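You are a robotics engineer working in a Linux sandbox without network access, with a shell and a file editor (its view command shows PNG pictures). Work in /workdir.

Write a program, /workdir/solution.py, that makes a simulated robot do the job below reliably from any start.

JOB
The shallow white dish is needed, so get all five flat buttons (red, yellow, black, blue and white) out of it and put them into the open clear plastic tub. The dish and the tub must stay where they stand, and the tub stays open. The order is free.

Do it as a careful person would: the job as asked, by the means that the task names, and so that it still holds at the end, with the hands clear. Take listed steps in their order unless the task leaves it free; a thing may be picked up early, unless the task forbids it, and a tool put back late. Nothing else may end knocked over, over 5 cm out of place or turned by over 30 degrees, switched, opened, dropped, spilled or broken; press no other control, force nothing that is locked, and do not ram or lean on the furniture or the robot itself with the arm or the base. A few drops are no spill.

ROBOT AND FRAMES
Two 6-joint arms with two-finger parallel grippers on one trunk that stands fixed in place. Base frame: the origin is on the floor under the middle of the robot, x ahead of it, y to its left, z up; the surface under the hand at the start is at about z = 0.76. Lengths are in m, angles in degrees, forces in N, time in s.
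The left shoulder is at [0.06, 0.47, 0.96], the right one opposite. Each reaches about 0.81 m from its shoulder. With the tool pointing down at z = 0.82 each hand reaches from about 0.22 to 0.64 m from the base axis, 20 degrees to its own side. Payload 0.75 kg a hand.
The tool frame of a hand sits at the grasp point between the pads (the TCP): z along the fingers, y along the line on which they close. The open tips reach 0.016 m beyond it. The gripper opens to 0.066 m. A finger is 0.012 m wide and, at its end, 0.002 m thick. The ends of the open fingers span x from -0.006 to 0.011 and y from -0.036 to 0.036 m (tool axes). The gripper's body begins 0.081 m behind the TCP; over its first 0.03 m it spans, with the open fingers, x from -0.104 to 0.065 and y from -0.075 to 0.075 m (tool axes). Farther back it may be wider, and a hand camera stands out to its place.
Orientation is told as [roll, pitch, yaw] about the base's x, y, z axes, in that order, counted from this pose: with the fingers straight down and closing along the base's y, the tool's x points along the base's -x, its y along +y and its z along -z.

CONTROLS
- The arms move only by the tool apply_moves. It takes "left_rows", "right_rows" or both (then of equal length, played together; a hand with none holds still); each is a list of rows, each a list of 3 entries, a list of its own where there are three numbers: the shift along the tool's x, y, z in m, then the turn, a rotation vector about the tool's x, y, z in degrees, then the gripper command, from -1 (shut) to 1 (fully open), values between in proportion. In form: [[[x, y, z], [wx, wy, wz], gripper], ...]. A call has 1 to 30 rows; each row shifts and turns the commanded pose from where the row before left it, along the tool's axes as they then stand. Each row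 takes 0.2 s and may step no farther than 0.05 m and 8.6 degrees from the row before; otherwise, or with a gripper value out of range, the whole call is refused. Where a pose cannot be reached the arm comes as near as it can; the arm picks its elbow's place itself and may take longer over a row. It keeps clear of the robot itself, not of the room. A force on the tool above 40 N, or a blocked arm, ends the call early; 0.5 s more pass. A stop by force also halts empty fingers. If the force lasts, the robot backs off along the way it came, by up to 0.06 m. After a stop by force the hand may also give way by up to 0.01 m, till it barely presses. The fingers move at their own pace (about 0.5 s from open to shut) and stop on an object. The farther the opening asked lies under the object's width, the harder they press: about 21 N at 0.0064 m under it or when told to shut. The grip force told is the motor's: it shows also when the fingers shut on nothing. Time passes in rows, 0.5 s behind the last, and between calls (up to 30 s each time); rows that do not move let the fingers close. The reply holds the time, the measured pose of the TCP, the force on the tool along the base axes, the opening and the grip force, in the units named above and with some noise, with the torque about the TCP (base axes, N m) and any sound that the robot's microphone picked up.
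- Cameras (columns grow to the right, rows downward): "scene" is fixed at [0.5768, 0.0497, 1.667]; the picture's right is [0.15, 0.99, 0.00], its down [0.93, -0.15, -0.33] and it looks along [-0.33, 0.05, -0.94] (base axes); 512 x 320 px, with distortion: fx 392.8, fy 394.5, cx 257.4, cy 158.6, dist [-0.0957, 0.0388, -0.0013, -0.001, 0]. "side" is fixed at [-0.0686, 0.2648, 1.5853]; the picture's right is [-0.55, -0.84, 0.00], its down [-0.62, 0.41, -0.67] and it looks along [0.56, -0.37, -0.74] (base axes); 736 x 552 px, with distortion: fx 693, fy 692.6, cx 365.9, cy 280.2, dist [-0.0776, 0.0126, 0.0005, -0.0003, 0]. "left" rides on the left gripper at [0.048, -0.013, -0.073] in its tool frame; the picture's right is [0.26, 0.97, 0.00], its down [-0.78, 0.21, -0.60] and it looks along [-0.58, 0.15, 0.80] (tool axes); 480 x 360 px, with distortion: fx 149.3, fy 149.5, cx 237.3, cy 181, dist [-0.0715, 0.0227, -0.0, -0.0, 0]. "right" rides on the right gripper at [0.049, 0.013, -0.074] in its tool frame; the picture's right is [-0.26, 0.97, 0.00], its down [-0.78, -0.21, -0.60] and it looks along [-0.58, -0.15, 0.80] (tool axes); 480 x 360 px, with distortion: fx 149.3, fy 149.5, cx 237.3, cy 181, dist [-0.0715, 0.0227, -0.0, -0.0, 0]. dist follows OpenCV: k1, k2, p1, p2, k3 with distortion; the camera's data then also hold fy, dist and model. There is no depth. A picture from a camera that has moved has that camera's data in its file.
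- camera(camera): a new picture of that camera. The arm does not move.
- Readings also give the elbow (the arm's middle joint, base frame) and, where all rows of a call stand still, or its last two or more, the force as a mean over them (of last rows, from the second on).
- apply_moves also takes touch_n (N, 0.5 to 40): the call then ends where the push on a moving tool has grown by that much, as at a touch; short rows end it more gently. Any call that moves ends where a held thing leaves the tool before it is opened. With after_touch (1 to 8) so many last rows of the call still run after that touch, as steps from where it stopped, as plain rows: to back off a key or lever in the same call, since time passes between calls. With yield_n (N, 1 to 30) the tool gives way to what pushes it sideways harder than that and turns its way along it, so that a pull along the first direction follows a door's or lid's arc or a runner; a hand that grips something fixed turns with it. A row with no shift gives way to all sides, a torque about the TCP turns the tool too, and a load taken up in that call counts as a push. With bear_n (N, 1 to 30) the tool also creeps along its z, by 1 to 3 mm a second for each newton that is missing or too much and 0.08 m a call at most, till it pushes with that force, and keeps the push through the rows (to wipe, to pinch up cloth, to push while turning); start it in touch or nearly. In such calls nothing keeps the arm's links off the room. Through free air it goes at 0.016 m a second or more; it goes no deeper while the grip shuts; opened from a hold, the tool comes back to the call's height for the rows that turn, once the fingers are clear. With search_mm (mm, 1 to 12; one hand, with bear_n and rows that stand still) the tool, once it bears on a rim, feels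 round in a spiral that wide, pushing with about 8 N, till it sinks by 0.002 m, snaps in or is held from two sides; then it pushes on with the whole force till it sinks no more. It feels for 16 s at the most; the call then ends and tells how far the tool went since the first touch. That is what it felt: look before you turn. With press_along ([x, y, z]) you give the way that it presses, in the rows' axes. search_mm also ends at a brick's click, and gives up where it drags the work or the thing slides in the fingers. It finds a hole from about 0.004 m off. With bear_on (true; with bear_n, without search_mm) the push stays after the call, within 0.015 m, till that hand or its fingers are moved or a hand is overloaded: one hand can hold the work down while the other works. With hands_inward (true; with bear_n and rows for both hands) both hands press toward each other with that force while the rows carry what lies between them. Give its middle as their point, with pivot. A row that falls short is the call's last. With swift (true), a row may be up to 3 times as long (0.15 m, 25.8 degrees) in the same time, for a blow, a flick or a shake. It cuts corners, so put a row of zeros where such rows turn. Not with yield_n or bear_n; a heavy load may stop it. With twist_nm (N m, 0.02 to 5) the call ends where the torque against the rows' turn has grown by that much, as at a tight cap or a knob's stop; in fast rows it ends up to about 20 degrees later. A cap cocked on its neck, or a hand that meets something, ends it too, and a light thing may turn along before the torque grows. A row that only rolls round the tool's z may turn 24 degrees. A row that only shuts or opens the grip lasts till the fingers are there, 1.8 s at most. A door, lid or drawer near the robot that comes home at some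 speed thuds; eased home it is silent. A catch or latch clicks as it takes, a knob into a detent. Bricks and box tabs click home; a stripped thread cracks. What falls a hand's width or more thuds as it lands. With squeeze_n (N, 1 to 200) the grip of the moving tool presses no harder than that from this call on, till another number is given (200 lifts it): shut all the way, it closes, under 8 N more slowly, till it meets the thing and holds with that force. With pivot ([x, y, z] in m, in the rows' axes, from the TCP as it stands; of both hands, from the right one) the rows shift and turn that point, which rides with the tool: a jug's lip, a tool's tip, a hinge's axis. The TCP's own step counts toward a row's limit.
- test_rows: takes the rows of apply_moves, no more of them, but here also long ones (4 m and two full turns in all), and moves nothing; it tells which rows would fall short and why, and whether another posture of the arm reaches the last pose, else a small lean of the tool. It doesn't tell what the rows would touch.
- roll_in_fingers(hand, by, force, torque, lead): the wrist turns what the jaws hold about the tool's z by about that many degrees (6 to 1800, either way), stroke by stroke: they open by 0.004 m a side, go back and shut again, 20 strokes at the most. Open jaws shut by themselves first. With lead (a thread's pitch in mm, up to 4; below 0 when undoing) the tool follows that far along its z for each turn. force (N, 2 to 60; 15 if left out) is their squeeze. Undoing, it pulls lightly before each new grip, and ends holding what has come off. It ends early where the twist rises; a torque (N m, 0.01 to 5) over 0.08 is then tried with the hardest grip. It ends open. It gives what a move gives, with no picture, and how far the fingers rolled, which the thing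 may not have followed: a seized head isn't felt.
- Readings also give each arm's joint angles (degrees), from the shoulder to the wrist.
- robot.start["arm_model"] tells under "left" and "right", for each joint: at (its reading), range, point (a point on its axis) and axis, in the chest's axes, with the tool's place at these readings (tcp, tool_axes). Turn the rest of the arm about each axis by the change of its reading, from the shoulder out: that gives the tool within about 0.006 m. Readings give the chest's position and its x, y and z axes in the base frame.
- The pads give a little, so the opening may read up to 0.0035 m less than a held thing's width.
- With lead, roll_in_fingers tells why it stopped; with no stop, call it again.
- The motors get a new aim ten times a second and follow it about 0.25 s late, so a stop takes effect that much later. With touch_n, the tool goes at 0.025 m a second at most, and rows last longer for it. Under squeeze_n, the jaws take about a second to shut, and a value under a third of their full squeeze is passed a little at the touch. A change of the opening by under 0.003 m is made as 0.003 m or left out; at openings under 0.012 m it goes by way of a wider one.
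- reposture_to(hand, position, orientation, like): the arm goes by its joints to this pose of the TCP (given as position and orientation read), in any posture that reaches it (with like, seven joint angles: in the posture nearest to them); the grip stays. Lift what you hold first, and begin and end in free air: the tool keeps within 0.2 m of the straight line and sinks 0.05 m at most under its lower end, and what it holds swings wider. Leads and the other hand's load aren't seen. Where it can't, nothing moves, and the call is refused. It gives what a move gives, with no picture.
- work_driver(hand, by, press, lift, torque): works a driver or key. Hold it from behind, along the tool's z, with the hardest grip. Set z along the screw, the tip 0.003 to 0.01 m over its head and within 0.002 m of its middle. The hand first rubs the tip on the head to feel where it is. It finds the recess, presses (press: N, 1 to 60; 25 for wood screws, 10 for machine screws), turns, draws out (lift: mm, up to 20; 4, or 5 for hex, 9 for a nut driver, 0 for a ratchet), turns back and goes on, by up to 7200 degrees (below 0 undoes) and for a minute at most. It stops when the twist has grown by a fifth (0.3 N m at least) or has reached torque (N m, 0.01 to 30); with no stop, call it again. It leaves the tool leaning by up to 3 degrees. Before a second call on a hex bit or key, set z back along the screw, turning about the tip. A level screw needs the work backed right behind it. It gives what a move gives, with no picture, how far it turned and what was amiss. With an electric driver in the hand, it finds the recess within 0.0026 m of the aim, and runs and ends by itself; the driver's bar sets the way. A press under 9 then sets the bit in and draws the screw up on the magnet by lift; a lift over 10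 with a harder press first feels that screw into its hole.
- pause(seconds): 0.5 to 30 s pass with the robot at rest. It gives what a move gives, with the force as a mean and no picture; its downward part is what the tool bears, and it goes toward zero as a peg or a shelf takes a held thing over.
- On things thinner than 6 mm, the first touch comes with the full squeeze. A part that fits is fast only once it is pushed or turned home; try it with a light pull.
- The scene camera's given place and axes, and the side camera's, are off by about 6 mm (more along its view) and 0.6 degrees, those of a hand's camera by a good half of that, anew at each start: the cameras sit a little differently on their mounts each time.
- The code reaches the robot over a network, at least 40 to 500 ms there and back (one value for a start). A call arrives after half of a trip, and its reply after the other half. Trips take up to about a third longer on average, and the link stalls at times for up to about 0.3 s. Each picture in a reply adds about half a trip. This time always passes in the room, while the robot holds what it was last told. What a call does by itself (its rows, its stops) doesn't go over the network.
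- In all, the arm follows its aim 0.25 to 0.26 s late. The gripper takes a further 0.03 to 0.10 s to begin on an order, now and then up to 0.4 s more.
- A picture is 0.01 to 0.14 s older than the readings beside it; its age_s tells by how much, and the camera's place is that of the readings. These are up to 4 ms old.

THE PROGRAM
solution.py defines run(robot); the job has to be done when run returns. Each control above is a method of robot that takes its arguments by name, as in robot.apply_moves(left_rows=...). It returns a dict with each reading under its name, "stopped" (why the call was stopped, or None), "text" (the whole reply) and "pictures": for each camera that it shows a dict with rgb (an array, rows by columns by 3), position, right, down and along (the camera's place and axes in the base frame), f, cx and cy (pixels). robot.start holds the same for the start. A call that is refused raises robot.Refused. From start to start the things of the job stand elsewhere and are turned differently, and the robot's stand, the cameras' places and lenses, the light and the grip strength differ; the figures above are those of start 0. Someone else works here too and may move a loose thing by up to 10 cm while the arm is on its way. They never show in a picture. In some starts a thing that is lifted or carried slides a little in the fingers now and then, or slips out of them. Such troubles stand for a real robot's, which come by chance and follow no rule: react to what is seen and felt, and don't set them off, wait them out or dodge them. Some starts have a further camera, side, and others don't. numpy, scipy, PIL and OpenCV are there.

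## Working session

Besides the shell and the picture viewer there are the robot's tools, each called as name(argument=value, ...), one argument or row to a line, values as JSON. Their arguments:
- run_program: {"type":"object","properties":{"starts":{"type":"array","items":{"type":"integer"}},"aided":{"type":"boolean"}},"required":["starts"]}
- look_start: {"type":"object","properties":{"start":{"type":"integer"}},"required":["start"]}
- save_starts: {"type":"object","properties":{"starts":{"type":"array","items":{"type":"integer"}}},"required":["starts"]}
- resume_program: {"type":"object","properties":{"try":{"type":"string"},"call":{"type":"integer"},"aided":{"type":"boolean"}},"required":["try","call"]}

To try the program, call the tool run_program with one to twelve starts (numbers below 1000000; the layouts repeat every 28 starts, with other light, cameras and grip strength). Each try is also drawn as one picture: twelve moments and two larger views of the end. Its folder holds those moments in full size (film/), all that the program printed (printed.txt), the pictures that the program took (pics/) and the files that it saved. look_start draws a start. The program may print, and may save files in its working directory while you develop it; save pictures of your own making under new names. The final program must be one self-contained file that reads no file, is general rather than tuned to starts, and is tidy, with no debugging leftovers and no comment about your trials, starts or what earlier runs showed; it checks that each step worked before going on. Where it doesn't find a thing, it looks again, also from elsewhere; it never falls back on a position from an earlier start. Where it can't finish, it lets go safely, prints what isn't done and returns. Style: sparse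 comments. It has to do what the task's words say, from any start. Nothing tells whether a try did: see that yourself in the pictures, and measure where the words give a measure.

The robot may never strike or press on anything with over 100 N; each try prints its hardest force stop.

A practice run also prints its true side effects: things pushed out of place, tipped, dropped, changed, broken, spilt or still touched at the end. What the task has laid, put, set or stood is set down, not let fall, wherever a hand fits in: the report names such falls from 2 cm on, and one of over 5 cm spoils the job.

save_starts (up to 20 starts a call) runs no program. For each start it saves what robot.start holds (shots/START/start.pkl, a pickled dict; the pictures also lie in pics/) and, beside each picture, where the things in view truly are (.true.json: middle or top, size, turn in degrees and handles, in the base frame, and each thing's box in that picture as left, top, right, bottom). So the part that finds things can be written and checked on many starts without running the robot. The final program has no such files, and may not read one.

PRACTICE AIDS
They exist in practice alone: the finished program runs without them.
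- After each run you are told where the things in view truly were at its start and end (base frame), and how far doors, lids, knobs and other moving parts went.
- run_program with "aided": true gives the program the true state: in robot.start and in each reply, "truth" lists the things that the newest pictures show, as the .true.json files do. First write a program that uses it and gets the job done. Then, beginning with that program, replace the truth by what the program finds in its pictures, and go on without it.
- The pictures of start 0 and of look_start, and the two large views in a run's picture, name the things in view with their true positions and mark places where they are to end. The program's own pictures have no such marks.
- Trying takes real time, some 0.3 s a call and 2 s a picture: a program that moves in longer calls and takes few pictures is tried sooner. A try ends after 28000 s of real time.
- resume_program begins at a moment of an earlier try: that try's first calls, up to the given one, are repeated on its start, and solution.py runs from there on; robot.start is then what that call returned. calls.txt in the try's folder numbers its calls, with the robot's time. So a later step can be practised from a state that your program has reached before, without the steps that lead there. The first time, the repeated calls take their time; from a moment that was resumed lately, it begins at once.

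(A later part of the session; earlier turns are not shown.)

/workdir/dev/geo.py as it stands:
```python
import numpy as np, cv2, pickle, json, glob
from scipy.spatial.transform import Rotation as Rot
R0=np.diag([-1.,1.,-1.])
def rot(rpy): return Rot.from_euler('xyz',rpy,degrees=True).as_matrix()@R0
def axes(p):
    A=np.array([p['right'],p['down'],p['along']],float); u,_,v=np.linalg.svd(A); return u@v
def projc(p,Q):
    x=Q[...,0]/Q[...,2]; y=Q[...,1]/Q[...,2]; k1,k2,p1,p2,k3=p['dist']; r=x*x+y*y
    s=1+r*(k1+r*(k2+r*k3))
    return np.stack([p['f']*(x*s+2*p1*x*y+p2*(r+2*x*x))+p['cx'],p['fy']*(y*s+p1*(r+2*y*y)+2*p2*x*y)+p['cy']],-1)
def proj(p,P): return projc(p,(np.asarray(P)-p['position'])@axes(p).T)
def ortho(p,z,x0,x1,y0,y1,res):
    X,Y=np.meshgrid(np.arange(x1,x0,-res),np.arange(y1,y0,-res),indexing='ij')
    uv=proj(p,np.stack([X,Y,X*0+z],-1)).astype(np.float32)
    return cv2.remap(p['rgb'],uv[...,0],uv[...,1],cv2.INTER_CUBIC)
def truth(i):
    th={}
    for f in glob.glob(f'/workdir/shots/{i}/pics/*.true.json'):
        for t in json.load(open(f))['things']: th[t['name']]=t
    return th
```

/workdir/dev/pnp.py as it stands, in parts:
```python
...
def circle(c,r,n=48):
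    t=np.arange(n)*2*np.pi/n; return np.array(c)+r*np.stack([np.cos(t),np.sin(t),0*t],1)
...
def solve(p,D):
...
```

View /workdir/dev/z.png

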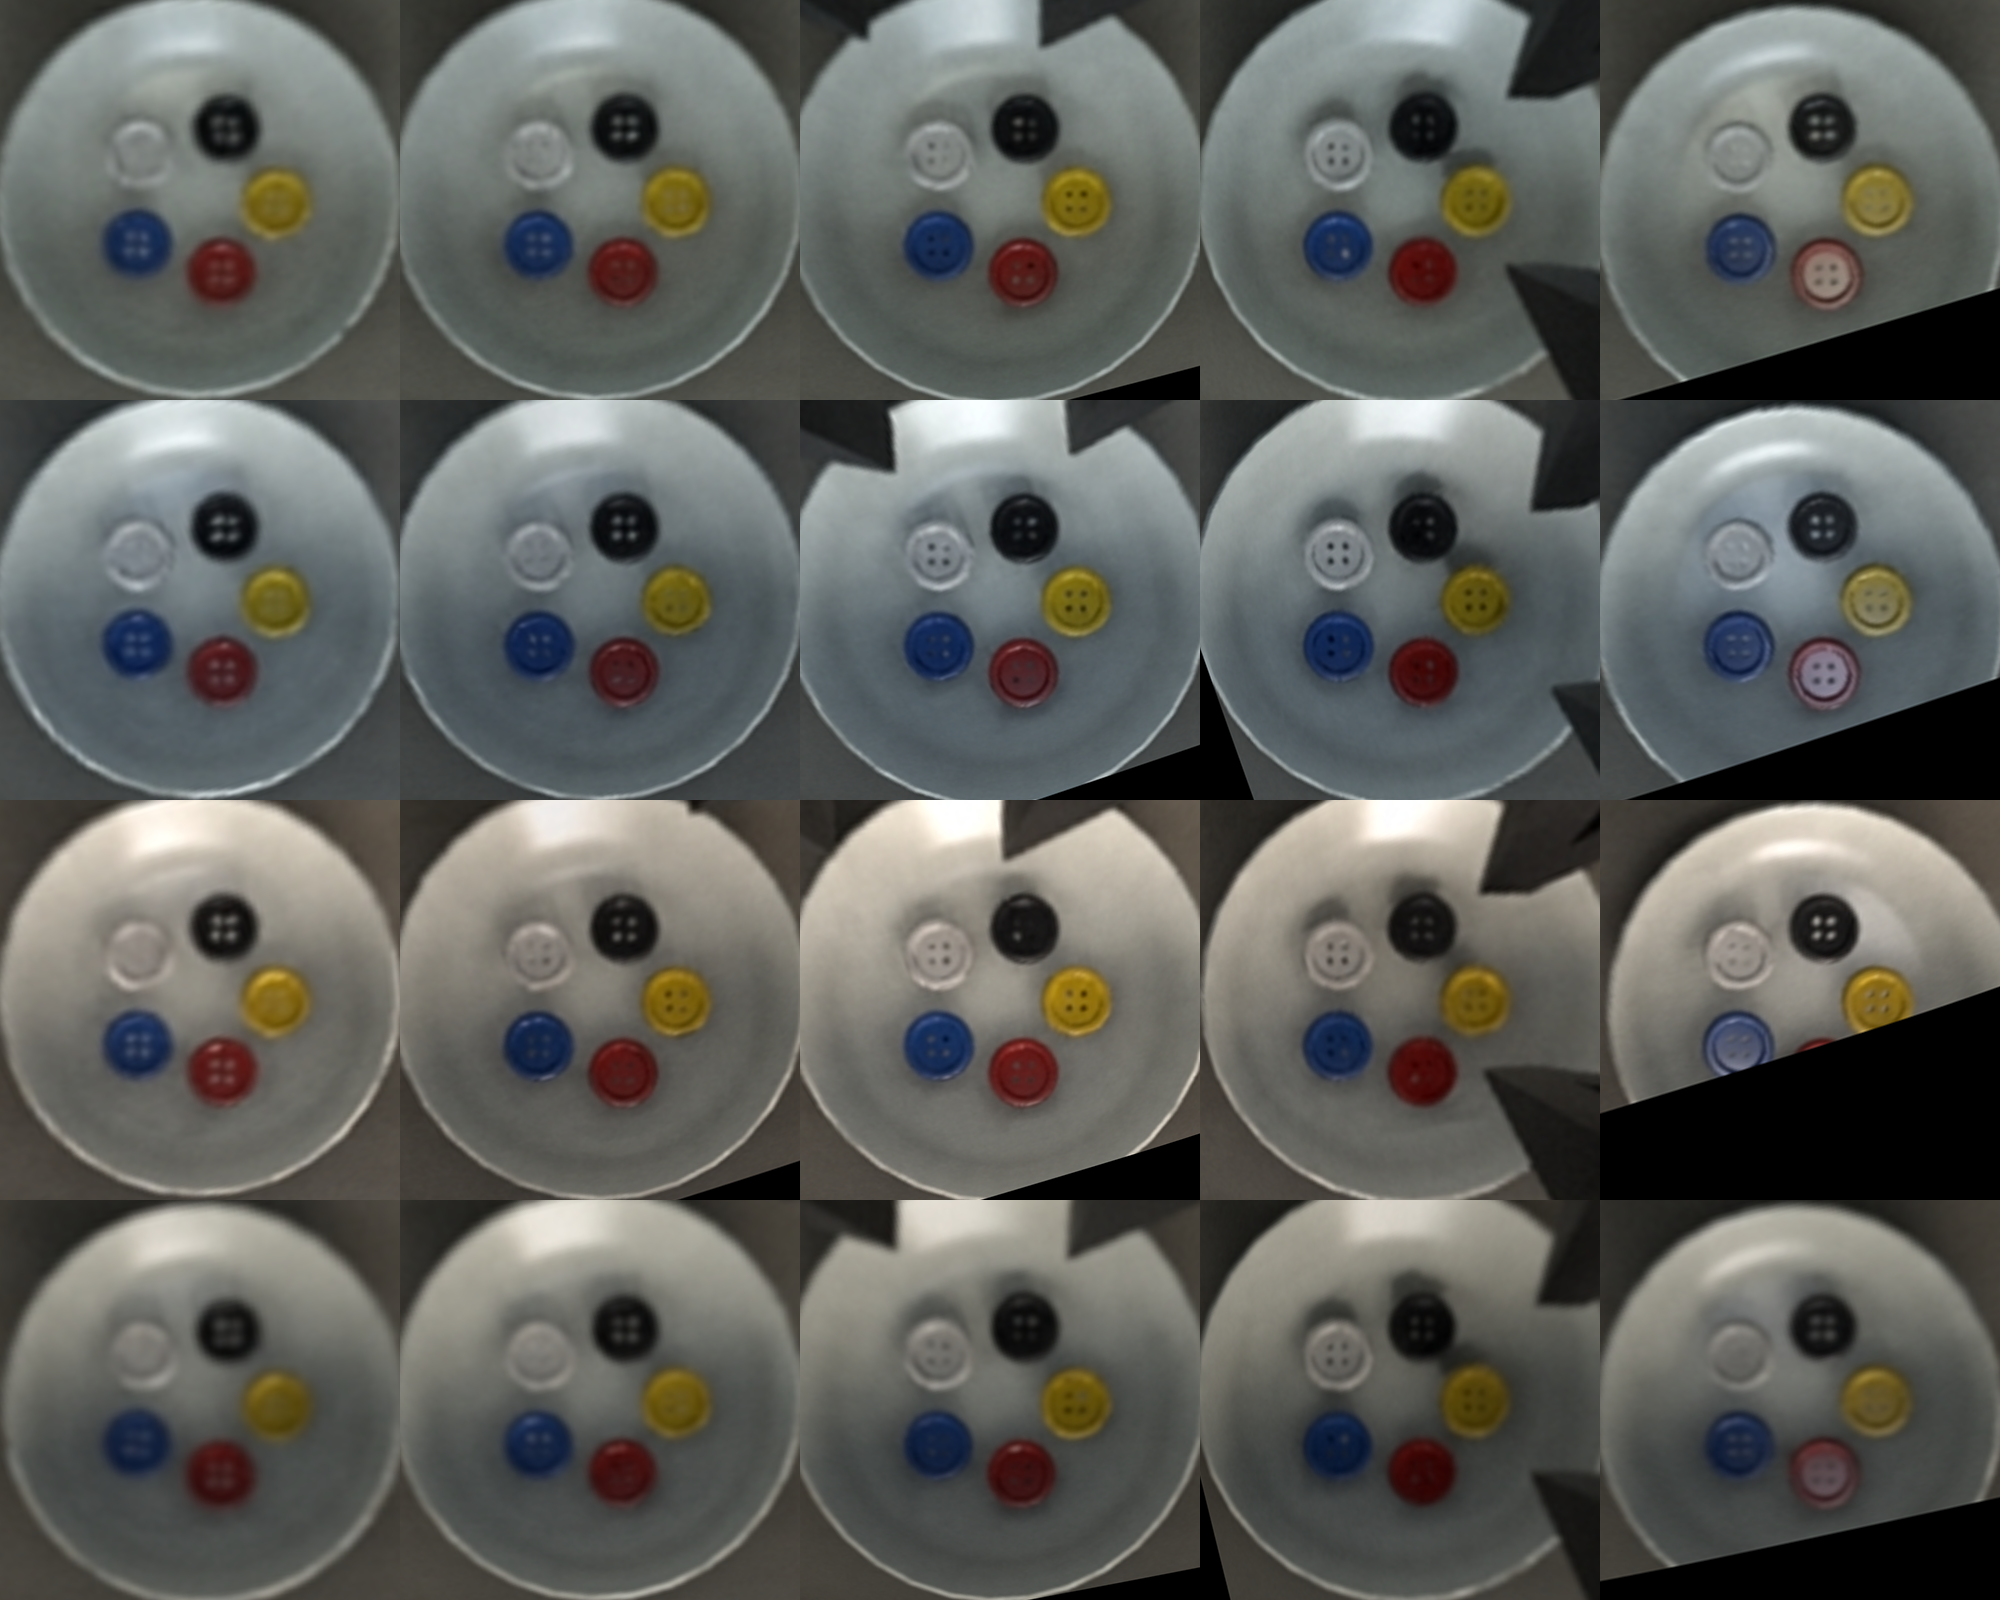

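```bash
cd /workdir/dev; cat > lag.py <<'E'
from geo import *
J6=[0,1,3,4,5,6]
def fk(m,q):
    R=np.eye(3);t=np.zeros(3);A=[];P=[]
    for j,v in zip(J6,q):
        a=np.array(m['axis'][j]);a=a/np.linalg.norm(a);p=np.array(m['point'][j])+[0,0,.96]
        A.append(R@a);P.append(R@p+t); Rj=Rot.from_rotvec(a*(v-np.radians(m['at'][j]))).as_matrix()
        t=t+R@(p-Rj@p); R=R@Rj
    tcp=R@(np.array(m['tcp'])+[0,0,.96])+t; A=np.array(A);P=np.array(P)
    return tcp,R@np.array(m['tool_axes']).T,np.vstack([np.cross(A,tcp-P).T,A.T])
def ik(m,q,p,R):
    for _ in range(20):
        a,B,J=fk(m,q); q=q+np.linalg.solve(J.T@J+1e-6*np.eye(6),J.T@np.r_[p-a,Rot.from_matrix(R@B.T).as_rotvec()])
    return q
if __name__=='__main__':
  np.set_printoptions(suppress=True,precision=2,linewidth=190,sign=' ',floatmode='fixed')
  for i in(1,19):
    d=pickle.load(open(f'/workdir/runs/004_start{i}/log.pkl','rb')); m=d['start']['arm_model']['left']
    prev=None
    for e in d['log'][1:22]:
        r=e['r']; q=np.radians(np.array(r['left_joint angles'])[J6]); qc=ik(m,q,e['p'],e['R'])
        a,B,J=fk(m,q)
        tau=J.T@np.r_[r['left_force'],r['left_ft_torque']]
        if prev is not None: print('move',np.degrees(qc-prev),'lag',np.degrees(qc-q),'tau',tau)
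        prev=qc
    print()
E
python3 lag.py
```

```text
move [ 14.04  51.07 -46.26   0.01  -4.81  14.04] lag [ 0.15  0.39 -0.62 -0.07 -0.22  0.31] tau [-0.25  2.72  6.93 -0.08  4.52 -0.04]
move [ -0.00   3.10   8.23   0.00 -11.33  -0.01] lag [ 0.15  0.49  0.31 -0.07 -0.56  0.30] tau [-0.52 -3.34 -2.28 -0.21 -0.14 -0.05]
move [-0.00  3.74  3.38  0.00 -7.12 -0.00] lag [ 0.15  0.53 -0.01 -0.06 -0.37  0.20] tau [-0.13 -3.03 -2.94 -0.03 -0.80  0.03]
move [-0.00  0.00 -0.00  0.00  0.00 -0.00] lag [ 0.15  0.23 -0.01 -0.06 -0.47  0.20] tau [-0.06 -2.66 -1.84 -0.04 -0.11 -0.03]
move [ 0.00 -3.74 -3.38 -0.00  7.12  0.00] lag [-0.05 -2.41  0.01 -0.07 -0.46  0.10] tau [-0.66  4.27  2.93 -0.25  0.20 -0.03]
move [  2.44   3.50  -0.31  -0.03  -3.18 -42.55] lag [ 0.09  0.10  0.10  0.00 -0.64 -0.35] tau [-0.56  0.02  2.01 -0.16  1.90  0.03]
move [  2.32  -1.95   3.59  -0.03  -1.65 -42.67] lag [ 0.01 -1.86  0.58  0.07 -0.78 -0.32] tau [-0.29 -1.34 -6.03  0.05 -4.03  0.10]
move [-2.32  1.95 -3.59  0.03  1.65 42.67] lag [-0.21  0.10 -0.30  0.10 -0.54  0.45] tau [ 0.32  1.77  5.15  0.15  3.25 -0.04]
move [-2.44 -1.40  2.57  0.03 -1.18 42.55] lag [-0.15 -1.20  0.66  0.03 -0.82  0.30] tau [ 0.38 -1.35 -4.38  0.02 -3.18 -0.07]
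move [-1.29 -3.82  6.94  0.02 -3.15 43.70] lag [-0.14 -2.02  0.40 -0.05 -0.57  0.50] tau [ 0.04 -0.03 -4.91 -0.11 -3.78 -0.07]
move [  1.29   3.82  -6.94  -0.02   3.15 -43.70] lag [ 0.05 -0.00  0.06  0.13 -0.92 -0.50] tau [ 0.17  2.50  6.92  0.10  4.26  0.03]
move [-5.92 -6.53 -0.46 -0.00  6.99 -5.92] lag [-0.07 -2.43  0.21  0.03 -0.93 -0.12] tau [ 0.48  4.30  2.73  0.05 -0.09 -0.01]
move [  8.64  15.21 -27.31   0.01  12.09   8.65] lag [ 0.07 -0.12  0.10  0.04 -0.84  0.23] tau [ 0.12  3.86  7.95 -0.04  6.19 -0.04]
move [-5.96 -2.39  4.44 -0.00 -2.04 -5.96] lag [-0.09 -2.31  1.04  0.03 -1.08 -0.13] tau [ 0.17 -2.85 -7.14  0.00 -5.62  0.04]
move [  5.44 -14.88  26.38   0.00 -11.50   5.43] lag [ 0.35 -2.29  0.82  0.04 -0.88  0.40] tau [-0.19 -0.89 -6.49 -0.08 -4.52 -0.01]
move [  0.71  10.17 -17.21  -7.47  13.72   1.41] lag [ 0.16  0.28 -0.59 -0.34 -0.06  0.31] tau [-1.03  3.45  7.48  0.21  4.80 -0.03]
move [ -6.07  -9.57  16.79  16.21 -19.52  -9.58] lag [-0.11 -2.19  0.80  0.37 -0.98 -0.27] tau [-0.26 -1.10 -6.79  0.17 -4.68 -0.04]
move [  0.86  10.90 -19.19  -2.83  21.98   3.31] lag [ 0.25  0.21 -0.39 -0.26 -0.29  0.24] tau [ 0.84  2.75  7.17  0.09  5.06 -0.05]
move [  4.86 -12.03  21.10 -13.10 -24.54   7.73] lag [ 0.21 -1.92  0.41 -0.56 -0.74  0.77] tau [ 0.20 -1.17 -6.70 -0.15 -4.47  0.03]
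move [-0.36 -1.29 -6.28  7.19 14.96 -2.87] lag [-0.05 -1.91 -0.27  0.03 -0.38  0.00] tau [-0.05  4.29  3.23 -0.09  0.25  0.03]

move [  6.35  54.20 -51.71   0.00  -2.49   6.34] lag [ 0.16 -0.16 -0.09  0.03 -0.31  0.21] tau [-0.29  2.92  6.88 -0.08  4.71  0.01]
move [ -0.00   2.66   8.82   0.00 -11.49  -0.01] lag [ 0.06  0.10  0.43  0.03 -0.59  0.11] tau [ 0.23 -3.54 -3.18  0.04 -0.81 -0.05]
move [-0.00  3.53  3.56  0.00 -7.08 -0.00] lag [ 0.16 -0.07  0.58 -0.07 -0.78  0.11] tau [-0.25 -3.38 -2.92 -0.17 -0.72 -0.03]
move [ 0.00  0.00 -0.00 -0.00  0.00  0.00] lag [ 0.06 -0.07  0.38 -0.07 -0.58  0.11] tau [-0.14 -2.87 -2.96  0.10 -0.97  0.06]
move [ 0.00 -3.53 -3.56 -0.00  7.08  0.00] lag [ 0.06 -2.20 -0.37  0.03 -0.29  0.11] tau [ 0.19  4.70  3.69  0.19  0.72  0.00]
move [  2.47   2.81   0.83  -0.03  -3.63 -42.52] lag [ 0.13  0.21  0.05 -0.11 -0.53 -0.01] tau [-0.17 -2.68 -2.72 -0.17 -0.87  0.00]
move [  2.12  -2.61   4.83  -0.03  -2.23 -42.87] lag [ 0.05 -2.10  0.29  0.06 -0.46 -0.28] tau [ 0.19 -0.61 -6.08 -0.03 -4.47 -0.03]
move [-2.12  2.61 -4.83  0.03  2.23 42.87] lag [-0.07  0.21 -0.75  0.09 -0.33  0.29] tau [ 0.11  2.92  6.85 -0.06  4.25 -0.07]
move [-2.47 -0.83  1.55  0.03 -0.72 42.52] lag [-0.04 -0.62  0.10  0.03 -0.44  0.21] tau [ 0.59 -1.32 -2.87  0.13 -1.74 -0.03]
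move [-1.55 -3.70  6.80  0.02 -3.13 43.44] lag [ 0.01 -1.93  0.00 -0.15 -0.37  0.35] tau [ 0.34  0.69 -3.55  0.22 -3.17  0.01]
move [  1.55   3.70  -6.80  -0.02   3.13 -43.44] lag [ 0.06  0.18 -1.00  0.03  0.16  0.01] tau [ 0.44  2.58  6.64  0.07  4.15  0.00]
move [-5.88 -4.84 -3.14 -0.01  7.98 -5.87] lag [-0.22 -1.86 -1.04  0.02  0.14 -0.07] tau [ 0.30  3.58  2.05  0.06 -0.24  0.03]
move [  9.17  14.21 -26.02   0.01  11.81   9.17] lag [ 0.04 -0.05 -0.26  0.03 -0.65  0.20] tau [ 0.01  4.17  7.68 -0.03  6.25 -0.02]
move [-5.88 -0.14  0.26 -0.00 -0.12 -5.88] lag [-0.33 -0.29  0.20  0.03 -0.87 -0.38] tau [ 0.44  2.55  5.42  0.14  4.73  0.02]
move [  4.36 -18.33  33.18   0.00 -14.85   4.36] lag [-0.07 -2.02  0.17  0.03 -0.62  0.08] tau [-0.10 -0.78 -6.03 -0.07 -4.31 -0.03]
move [  1.37  10.43 -17.89  -8.27  13.12   1.95] lag [ 0.10  0.01 -0.62 -0.04 -0.10  0.23] tau [-1.16  3.35  7.30  0.18  5.01 -0.04]
move [ -6.50  -8.48  15.12  17.57 -16.74  -9.60] lag [-0.10 -2.17  0.50  0.23 -0.84 -0.27] tau [-0.68 -1.05 -6.19  0.08 -4.46 -0.03]
move [  1.52  11.76 -21.15  -4.44  22.58   4.07] lag [ 0.12 -0.31 -0.05 -0.11 -0.66  0.10] tau [ 0.21  3.62  7.52 -0.15  5.46 -0.04]
move [  3.91 -14.35  25.63 -10.78 -28.32   5.85] lag [ 0.12 -2.17  0.68 -0.40 -0.97  0.55] tau [ 0.17 -1.16 -6.36 -0.10 -4.35 -0.02]
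move [-0.29 -1.02 -6.67  5.92 15.98 -2.27] lag [-0.17 -1.78 -0.29  0.13 -0.69 -0.02] tau [ 0.41  4.08  4.01  0.09  1.11  0.04]
```

```bash
cd /workdir; cat > solution.py <<'E'
import numpy as np, pickle
from scipy.spatial.transform import Rotation as Rot
R0=np.diag([-1.,1.,-1.])
def rot(rpy): return Rot.from_euler('xyz',rpy,degrees=True).as_matrix()@R0
LOG=[]
def run(robot):
    s=robot.start
    st={'r':s}
    def move(h,p,T,g,step=0.03):
        r=st['r']; P=np.array(r[h+'_position']); R=rot(r[h+'_orientation'])
        d=np.array(p)-P; w=Rot.from_matrix(R.T@T).as_rotvec()
        n=int(max(1,np.ceil(np.linalg.norm(d)/step),np.ceil(np.degrees(np.linalg.norm(w))/8)))
        rows=[]
        for i in range(n):
            Ri=R@Rot.from_rotvec(w*i/n).as_matrix()
            rows.append([list(Ri.T@d/n),list(np.degrees(w/n)),g])
        rows+=[[[0,0,0],[0,0,0],g]]*2
        r=robot.apply_moves(**{h+'_rows':rows}); st['r']=r
        print(r[h+'_position'],r[h+'_orientation'],r['stopped'],r[h+'_joint angles'])
    move('left',[0.28,0.42,1.06],rot([0,0,0]),1)
    c=s['pictures']['side']; P=c['position']+0.68*c['along']; z=-c['right']
    for k,(x,g) in enumerate([(c['along'],-0.38),(c['along'],1),(c['down'],-0.38),(-c['along'],-0.38)]):
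        T=np.stack([x,np.cross(z,x),z],1); T=Rot.from_matrix(T).as_matrix()
        for _ in range(2): move('right',P+0.08*z,T,g)
        LOG.append((st['r'],robot.camera(camera='side')['pictures']['side']))
    pickle.dump(LOG,open('log.pkl','wb'))
E
```

```text
(no output)
```

run_program(
  starts=[0],
  aided=true,
)

```text
start 0: the program ran to its end; ended at 16 s after 13 calls; force stops 0; side effects: none; picture: runs/005_start0/film.png
truly, at the start (base frame, m): button middle [0.43, 0.127, 0.766], turned -90.0 degrees; plastic tub middle [0.383, -0.044, 0.818], turned 152.0 degrees; button middle [0.408, 0.143, 0.766], turned -90.0 degrees; button middle [0.452, 0.143, 0.766], turned -90.0 degrees; button middle [0.416, 0.169, 0.766], turned -90.0 degrees; button middle [0.444, 0.169, 0.766], turned -90.0 degrees; button dish middle [0.43, 0.15, 0.772], turned -90.0 degrees; sewing thread middle [0.585, -0.168, 0.76]
truly, at the end (base frame, m): button middle [0.43, 0.127, 0.766], turned -90.0 degrees; plastic tub middle [0.383, -0.044, 0.818], turned 152.0 degrees; button middle [0.408, 0.143, 0.766], turned -90.0 degrees; button middle [0.452, 0.143, 0.766], turned -90.0 degrees; button middle [0.416, 0.169, 0.766], turned -90.0 degrees; button middle [0.444, 0.169, 0.766], turned -90.0 degrees; button dish middle [0.43, 0.15, 0.772], turned -90.0 degrees; pair of shorts middle [0.667, 0.054, 0.766], its own corners [[0.589, 0.187, 0.761], [0.575, 0.191, 0.761], [0.605, -0.171, 0.762], [0.555, -0.047, 0.762]], 56% lying open
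[0.2816, 0.4194, 1.0593] [-0.2, 0.5, 0.2] None [12.6, -24.6, 0.0, 114.4, 0.3, 90.8, 12.7]
[0.3518, 0.0825, 1.0878] [-91.0, -48.4, 147.6] None [64.7, 20.1, 0.0, 96.8, -163.4, 28.6, 123.5]
[0.3562, 0.0824, 1.0789] [-90.0, -48.0, 146.7] None [64.2, 20.9, 0.0, 96.9, -164.1, 28.6, 124.0]
[0.3562, 0.0823, 1.0783] [-89.8, -48.0, 146.6] None [64.2, 20.9, 0.0, 96.9, -164.2, 28.6, 124.0]
[0.3562, 0.0823, 1.0779] [-89.7, -48.2, 146.4] None [64.2, 21.0, 0.0, 96.9, -164.0, 28.6, 124.0]
[0.3543, 0.0829, 1.0774] [89.0, -79.7, -32.7] None [64.6, 21.0, 0.0, 96.9, -162.5, 28.8, 174.8]
[0.353, 0.0834, 1.0766] [88.0, -78.0, -32.2] None [65.0, 21.0, 0.0, 96.9, -160.5, 28.9, 174.8]
[0.3524, 0.0831, 1.0752] [86.7, -76.0, -31.7] None [65.4, 21.0, 0.0, 96.9, -158.3, 28.8, 174.8]
[0.3514, 0.084, 1.075] [86.2, -75.0, -31.4] None [65.7, 21.0, 0.0, 96.8, -157.1, 28.7, 174.9]
```

```bash
cd /workdir/dev; python3 - <<'E'
from geo import *
L=pickle.load(open('/workdir/runs/005_start0/log.pkl','rb')); ims=[]
for k,(r,p) in enumerate(L[:3]):
    P=np.array(r['right_position']); R=rot(r['right_orientation']); res=0.00025
    a=1 if k<2 else 0
    U,Z=np.meshgrid(np.arange(-.12,.12,res),np.arange(-.2,.04,res))
    W=P+U[...,None]*R[:,a]+Z[...,None]*R[:,2]; uv=proj(p,W).astype(np.float32)
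    im=cv2.remap(p['rgb'],uv[...,0],uv[...,1],cv2.INTER_CUBIC)[:,:,::-1]
    im=np.clip(330*(im/255)**0.6,0,255).astype(np.uint8).copy()
    for u in np.arange(-.12,.12,.02):
        for z in np.arange(-.2,.04,.02): cv2.circle(im,(int((u+.12)/res),int((z+.2)/res)),2,(0,0,255) if abs(u)>1e-6 and abs(z)>1e-6 else (0,255,0),-1)
    ims.append(im[:960,:960]); print(R.T@p['along'])
cv2.imwrite('z.png',np.hstack([ims[0],ims[2]]));cv2.imwrite('z2.png',ims[1])
E
```

```text
[9.99983639e-01 2.19289470e-03 5.59042746e-04]
[ 0.99997715 -0.00130992  0.00404719]
[ 0.58957307 -0.80754071  0.01593731]
```

View /workdir/dev/z.png

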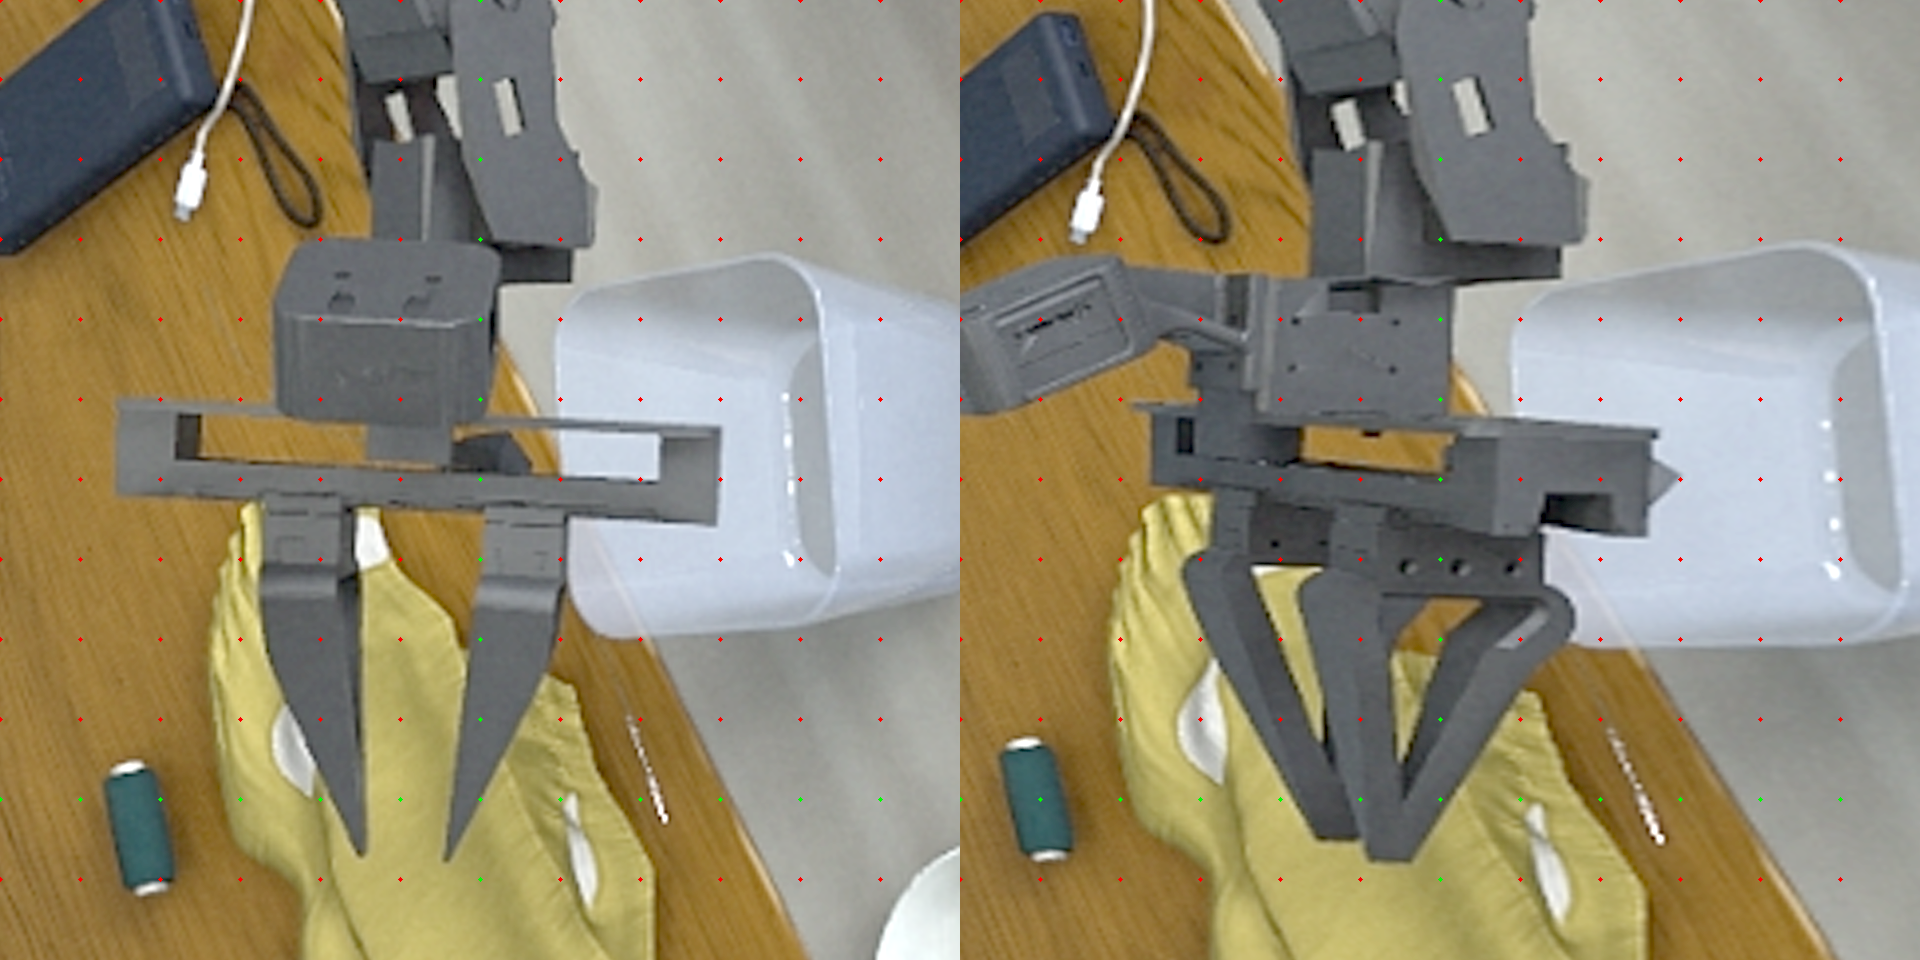

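```bash
mkdir -p /workdir/src; cd /workdir/src; cat > a_base.py <<'E'
"""Move the five buttons from the shallow dish into the clear tub, one at a time."""

from dataclasses import dataclass

import cv2
import numpy as np
from scipy import ndimage
from scipy.optimize import least_squares

COLOURS = ("red", "yellow", "black", "blue", "white")
TABLE = 0.76
BUTTON_RADIUS, BUTTON_TOP = 0.0102, 0.003
DISH_RADIUS, DISH_FLAT, DISH_FLOOR, DISH_RIM = 0.0565, 0.040, TABLE + 0.004, TABLE + 0.022
TUB_HALF, TUB_CORNER, TUB_RIM = np.array([0.0555, 0.0595]), 0.02, TABLE + 0.116

TIP, PLATE, WRIST, FULL_GAP = 0.016, 0.073, 0.2, 0.066
REACH, ROLL_LIMIT = 0.597, np.radians(160)
TRAVEL = TUB_RIM + TIP + 0.035
# How far each joint's aim leads its reading while it turns backwards / forwards.
LEAD_BACK = np.radians([-0.12, -2.0, -0.5, -0.2, -0.8, -0.3])
LEAD_FORWARD = np.radians([0.12, 0.2, 0.5, 0.2, -0.25, 0.3])
TOOL_DOWN = np.diag([-1.0, 1.0, -1.0])


def norm(v):
    return np.linalg.norm(v, axis=-1)


def wrap(angle):
    return (angle + np.pi) % (2 * np.pi) - np.pi


def rotation(vector):
    return cv2.Rodrigues(np.array(vector, float))[0]


def turn_of(matrix):
    return cv2.Rodrigues(np.ascontiguousarray(matrix))[0].ravel()


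def frame(axes, position):
    pose = np.eye(4)
    pose[:3, :3], pose[:3, 3] = axes, position
    return pose


def carry(pose, points):
    return np.asarray(points) @ pose[:3, :3].T + pose[:3, 3]


def heading(angle):
    return np.stack([np.cos(angle), np.sin(angle)], -1)


def at_height(xy, z):
    xy = np.asarray(xy, float)
    return np.concatenate([xy, np.full(xy.shape[:-1] + (1,), z)], -1)


def tool_pose(position, yaw, lean=(0.0, 0.0)):
    """Fingers down, turned by yaw, then leaned by a horizontal rotation vector."""
    return frame(rotation([*lean, 0]) @ rotation([0, 0, yaw]) @ TOOL_DOWN, position)


def yaw_and_lean(pose):
    axis = np.cross([0, 0, -1], pose[:3, 2])
    lean = axis / max(norm(axis), 1e-9) * np.arccos(np.clip(-pose[2, 2], -1, 1))
    level = rotation(-lean) @ pose[:3, :3] @ TOOL_DOWN
    return np.arctan2(level[1, 0], level[0, 0]), lean[:2]


def shifted(pose, shift):
    return frame(pose[:3, :3], pose[:3, 3] + shift)


def camera_pose(picture):
    u, _, v = np.linalg.svd(np.array([picture[k] for k in ("right", "down", "along")]).T)
    return frame(u @ v, picture["position"])


E
cat > b_arm.py <<'E'
class Arm:
    """One arm, steered in true poses: it corrects for joint offsets and joint friction."""

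    def __init__(self, robot, name):
        self.robot, self.name = robot, name
        start = robot.start
        model = start["arm_model"][name]
        chest = frame(np.array(start["chest axes"]).T, start["chest position"])
        self.used = [j for j, (low, high) in enumerate(model["range"]) if high > low]
        self.zero = np.radians(model["at"])[self.used]
        self.points = carry(chest, model["point"])[self.used]
        axes = np.array(model["axis"])[self.used] @ chest[:3, :3].T
        self.axes = axes / norm(axes)[:, None]
        self.tool = chest @ frame(rotation(turn_of(np.array(model["tool_axes"]).T @ TOOL_DOWN)) @ TOOL_DOWN,
                                  model["tcp"])
        self.shoulder = self.points[1]
        self.side = np.sign(self.shoulder[1])
        # Joint offsets, shift of the arm, shift and turn of the camera on its mount.
        self.error = np.zeros(15)
        self.lead = np.zeros(6)
        self.opening = FULL_GAP
        self.read(start)
        self.mount = np.linalg.inv(self.chain(self.joints)[0]) @ camera_pose(start["pictures"][name])

    def chain(self, joints):
        motion, axes, points = np.eye(4), [], []
        for axis, point, angle in zip(self.axes, self.points, joints - self.zero):
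            axes.append(motion[:3, :3] @ axis)
            points.append(carry(motion, point))
            turn = rotation(axis * angle)
            motion = motion @ frame(turn, point - turn @ point)
        pose = motion @ self.tool
        return pose, np.hstack([np.cross(axes, pose[:3, 3] - points), axes]).T

    def solve(self, goal, joints):
        for _ in range(30):
            pose, jacobian = self.chain(joints)
            miss = np.r_[goal[:3, 3] - pose[:3, 3], turn_of(goal[:3, :3] @ pose[:3, :3].T)]
            if norm(miss) < 5e-5:
                break
            step = np.linalg.solve(jacobian.T @ jacobian + 2e-5 * np.eye(6), jacobian.T @ miss)
            joints = joints + step * min(1, 0.3 / max(norm(step), 1e-9))
            joints[2] = max(joints[2], np.radians(6))
        return joints

    def read(self, reply):
        roll, pitch, yaw = np.radians(reply[f"{self.name}_orientation"])
        axes = rotation([0, 0, yaw]) @ rotation([0, pitch, 0]) @ rotation([roll, 0, 0]) @ TOOL_DOWN
        seed = np.radians(reply[f"{self.name}_joint angles"])[self.used]
        self.joints = self.solve(frame(axes, reply[f"{self.name}_position"]), seed)
        self.gap = reply[f"{self.name}_finger_gap"]
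        self.stopped = reply["stopped"]

    def true_pose(self, joints, error):
        return shifted(self.chain(joints + error[:6])[0], error[6:9])

    def true_camera(self, joints, error):
        return self.true_pose(joints, error) @ frame(rotation(error[12:]) @ self.mount[:3, :3],
                                                     self.mount[:3, 3] + error[9:12])

    @property
    def pose(self):
        return self.true_pose(self.joints, self.error)

    @property
    def position(self):
        return self.pose[:3, 3]

    def wrist(self, pose):
        return pose[:3, 3] - WRIST * pose[:3, 2] - self.shoulder - self.error[6:9]

    def bearing(self, point):
        return np.arctan2(point[1] - self.shoulder[1], point[0] - self.shoulder[0])

    def roll(self, pose):
        wrist = self.wrist(pose)
        return wrap(yaw_and_lean(pose)[0] - np.arctan2(wrist[1], wrist[0]))

    def reaches(self, pose):
        wrist = self.wrist(pose)
        return norm(wrist) <= REACH and norm(wrist[:2]) > 0.15 and abs(self.roll(pose)) <= ROLL_LIMIT

    def within_reach(self, pose):
        """The pose, leaned outward about its TCP as far as the arm's length demands."""
        across = np.r_[heading(self.bearing(pose[:3, 3]) - np.pi / 2), 0]
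        for _ in range(90):
            if norm(self.wrist(pose)) <= REACH + 0.002:
                break
            pose = frame(rotation(across * np.radians(0.5)) @ pose[:3, :3], pose[:3, 3])
        return pose

    def line(self, begin, end, step):
        (yaw, lean), (end_yaw, end_lean) = yaw_and_lean(begin), yaw_and_lean(end)
        swing = self.bearing(end[:3, 3]) - self.bearing(begin[:3, 3]) + self.roll(end) - self.roll(begin)
        swing += wrap(end_yaw - yaw - swing)
        shift = end[:3, 3] - begin[:3, 3]
        count = int(max(norm(shift) / step, np.hypot(swing, norm(end_lean - lean)) / np.radians(7.5))) + 1
        return [self.within_reach(tool_pose(begin[:3, 3] + s * shift, yaw + s * swing, lean + s * (end_lean - lean)))
                for s in np.arange(1, count + 1) / count]

    def move(self, *goals, step=0.04, opening=None, **guard):
        """Go along straight lines through the goals; False if the robot ended the move early."""
        joints, lead, begin = self.joints, self.lead, self.pose
        aims = [joints + lead]
        for goal in goals:
            for pose in self.line(begin, goal, step):
                wanted = self.solve(shifted(pose, -self.error[6:9]), joints + self.error[:6]) - self.error[:6]
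                change = wanted - joints
                share = np.clip(np.abs(change) / np.radians(0.08), 0, 1)
                lead = lead + share * (np.where(change > 0, LEAD_FORWARD, LEAD_BACK) - lead)
                joints = wanted
                aims.append(joints + lead)
            begin = goal
        if opening is not None:
            self.opening = opening
        return self.play(aims + [aims[-1]], **guard)

    def play(self, aims, **guard):
        path = [aims[0]]
        for a, b in zip(aims, aims[1:]):
            change = np.linalg.inv(self.chain(a)[0]) @ self.chain(b)[0]
            count = int(max(norm(change[:3, 3]) / 0.048, norm(turn_of(change[:3, :3])) / np.radians(8.4))) + 1
            path += [a + (b - a) * (k + 1) / count for k in range(count)]
        poses = [self.chain(joints)[0] for joints in path]
        changes = [np.linalg.inv(a) @ b for a, b in zip(poses, poses[1:])]
        grip = float(2 * self.opening / FULL_GAP - 1)
        rows = [[c[:3, 3].round(6).tolist(), np.degrees(turn_of(c[:3, :3])).round(4).tolist(), grip] for c in changes]
        for first in range(0, len(rows), 30):
            self.read(self.robot.apply_moves(**{f"{self.name}_rows": rows[first:first + 30]}, **guard))
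            if self.stopped:
                break
        self.lead = np.clip(0 if self.stopped else path[-1] - self.joints, LEAD_BACK, LEAD_FORWARD)
        return not self.stopped

    def grip(self, opening, rows=3):
        self.opening = opening
        return self.play([self.joints + self.lead] * (rows + 1))

    def settle(self, goal, tolerance=0.0012):
        """Close in on a nearby goal until the readings agree with it."""
        for _ in range(4):
            miss = goal[:3, 3] - self.position
            if norm(miss[:2]) < tolerance and abs(miss[2]) < 2.5 * tolerance:
                return True
            if not self.move(goal):
                return False
        return norm(goal[:3, 3] - self.position) < 0.005


E
cat > t_collect.py <<'E'
import pickle
def run(robot):
    s=robot.start; LOG=[]
    L,R=Arm(robot,'left'),Arm(robot,'right')
    T={t['name']:t for t in s['truth']}
    def upd(tr):
        for t in tr: T[t['name']]=t
    def go(a,pose,tag,cams=None,settle=False,**k):
        a.move(pose,**k); e=a.position-pose[:3,3]; msg=f"{a.name} {tag} {np.round(pose[:3,3],3)} err {np.round(e*1000,1)} rot {np.degrees(turn_of(a.pose[:3,:3]@pose[:3,:3].T)).round(1)} {a.stopped}"
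        if settle:
            for _ in range(2):
                a.move(pose); msg+=f" -> {np.round((a.position-pose[:3,3])*1000,1)}"
        print(msg)
        for c in ([a.name] if cams is None else cams):
            r=robot.camera(camera=c); upd(r['truth'])
            LOG.append(dict(tag=tag,hand=a.name,cam=c,joints=a.joints.copy(),gap=a.gap,pic=r['pictures'][c],truth=r['truth']))
    park=lambda a:tool_pose([0.28,0.40*a.side,1.0],0)
    go(R,park(R),'park',[]); go(L,park(L),'park',['scene']+(['side'] if 'side' in s['pictures'] else []))
    D=np.array(T['button dish']['centre']); rad=np.radians
    def view(a,xy,z,yaw,ahead=0.02): return tool_pose([*(xy[:2]+ahead*heading(rad(yaw))),z],rad(yaw))
    for a in (L,R):
        if norm(D[:2]-a.shoulder[:2])<0.58:
            s_=a.side
            for yaw in (-60,0,60): go(a,view(a,D,TRAVEL,yaw*s_,0.0),'dish',opening=0.03)
            go(a,view(a,D,TRAVEL,0,0.0),'dish',[])
            D=np.array(T['button dish']['centre']); B=np.array(T['plastic tub']['centre'])
            if norm((D-B)[:2])>0.19:
                go(a,view(a,D,0.85,0,0.01),'dish'); go(a,view(a,D,0.805,0,0.0),'dish',settle=True)
                go(a,view(a,D,0.82,30*s_,0.0),'dish'); go(a,view(a,D,0.82,-30*s_,0.0),'dish')
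            go(a,view(a,D,TRAVEL,0,0.0),'dish',[])
            b=a.bearing(D); go(a,view(a,D[:2]-0.10*heading(b),TRAVEL,np.degrees(b),0.0),'dish')
        elif a is R:
            go(a,tool_pose([0.33,0.0,TRAVEL],rad(60)),'far',opening=0.03)
            go(a,tool_pose([0.30,0.03,TRAVEL],rad(0)),'far')
        if a is R:
            B=np.array(T['plastic tub']['centre']); y=(T['plastic tub']['yaw']+25)%90-25
            go(a,view(a,B,TRAVEL+.04,0,0.0),'tub',opening=0.02)
            go(a,view(a,B,TRAVEL,y,0.0),'tub')
            B=np.array(T['plastic tub']['centre'])
            go(a,view(a,B,TUB_RIM+TIP+0.008,y,0.0),'tub',settle=True)
            go(a,view(a,B,TRAVEL,y,0.0),'tub',[])
        go(a,park(a),'park',[])
    pickle.dump(dict(start=s,log=LOG),open('log.pkl','wb'))
E
cat a_base.py b_arm.py t_collect.py > ../solution.py
```

```text
(no output)
```

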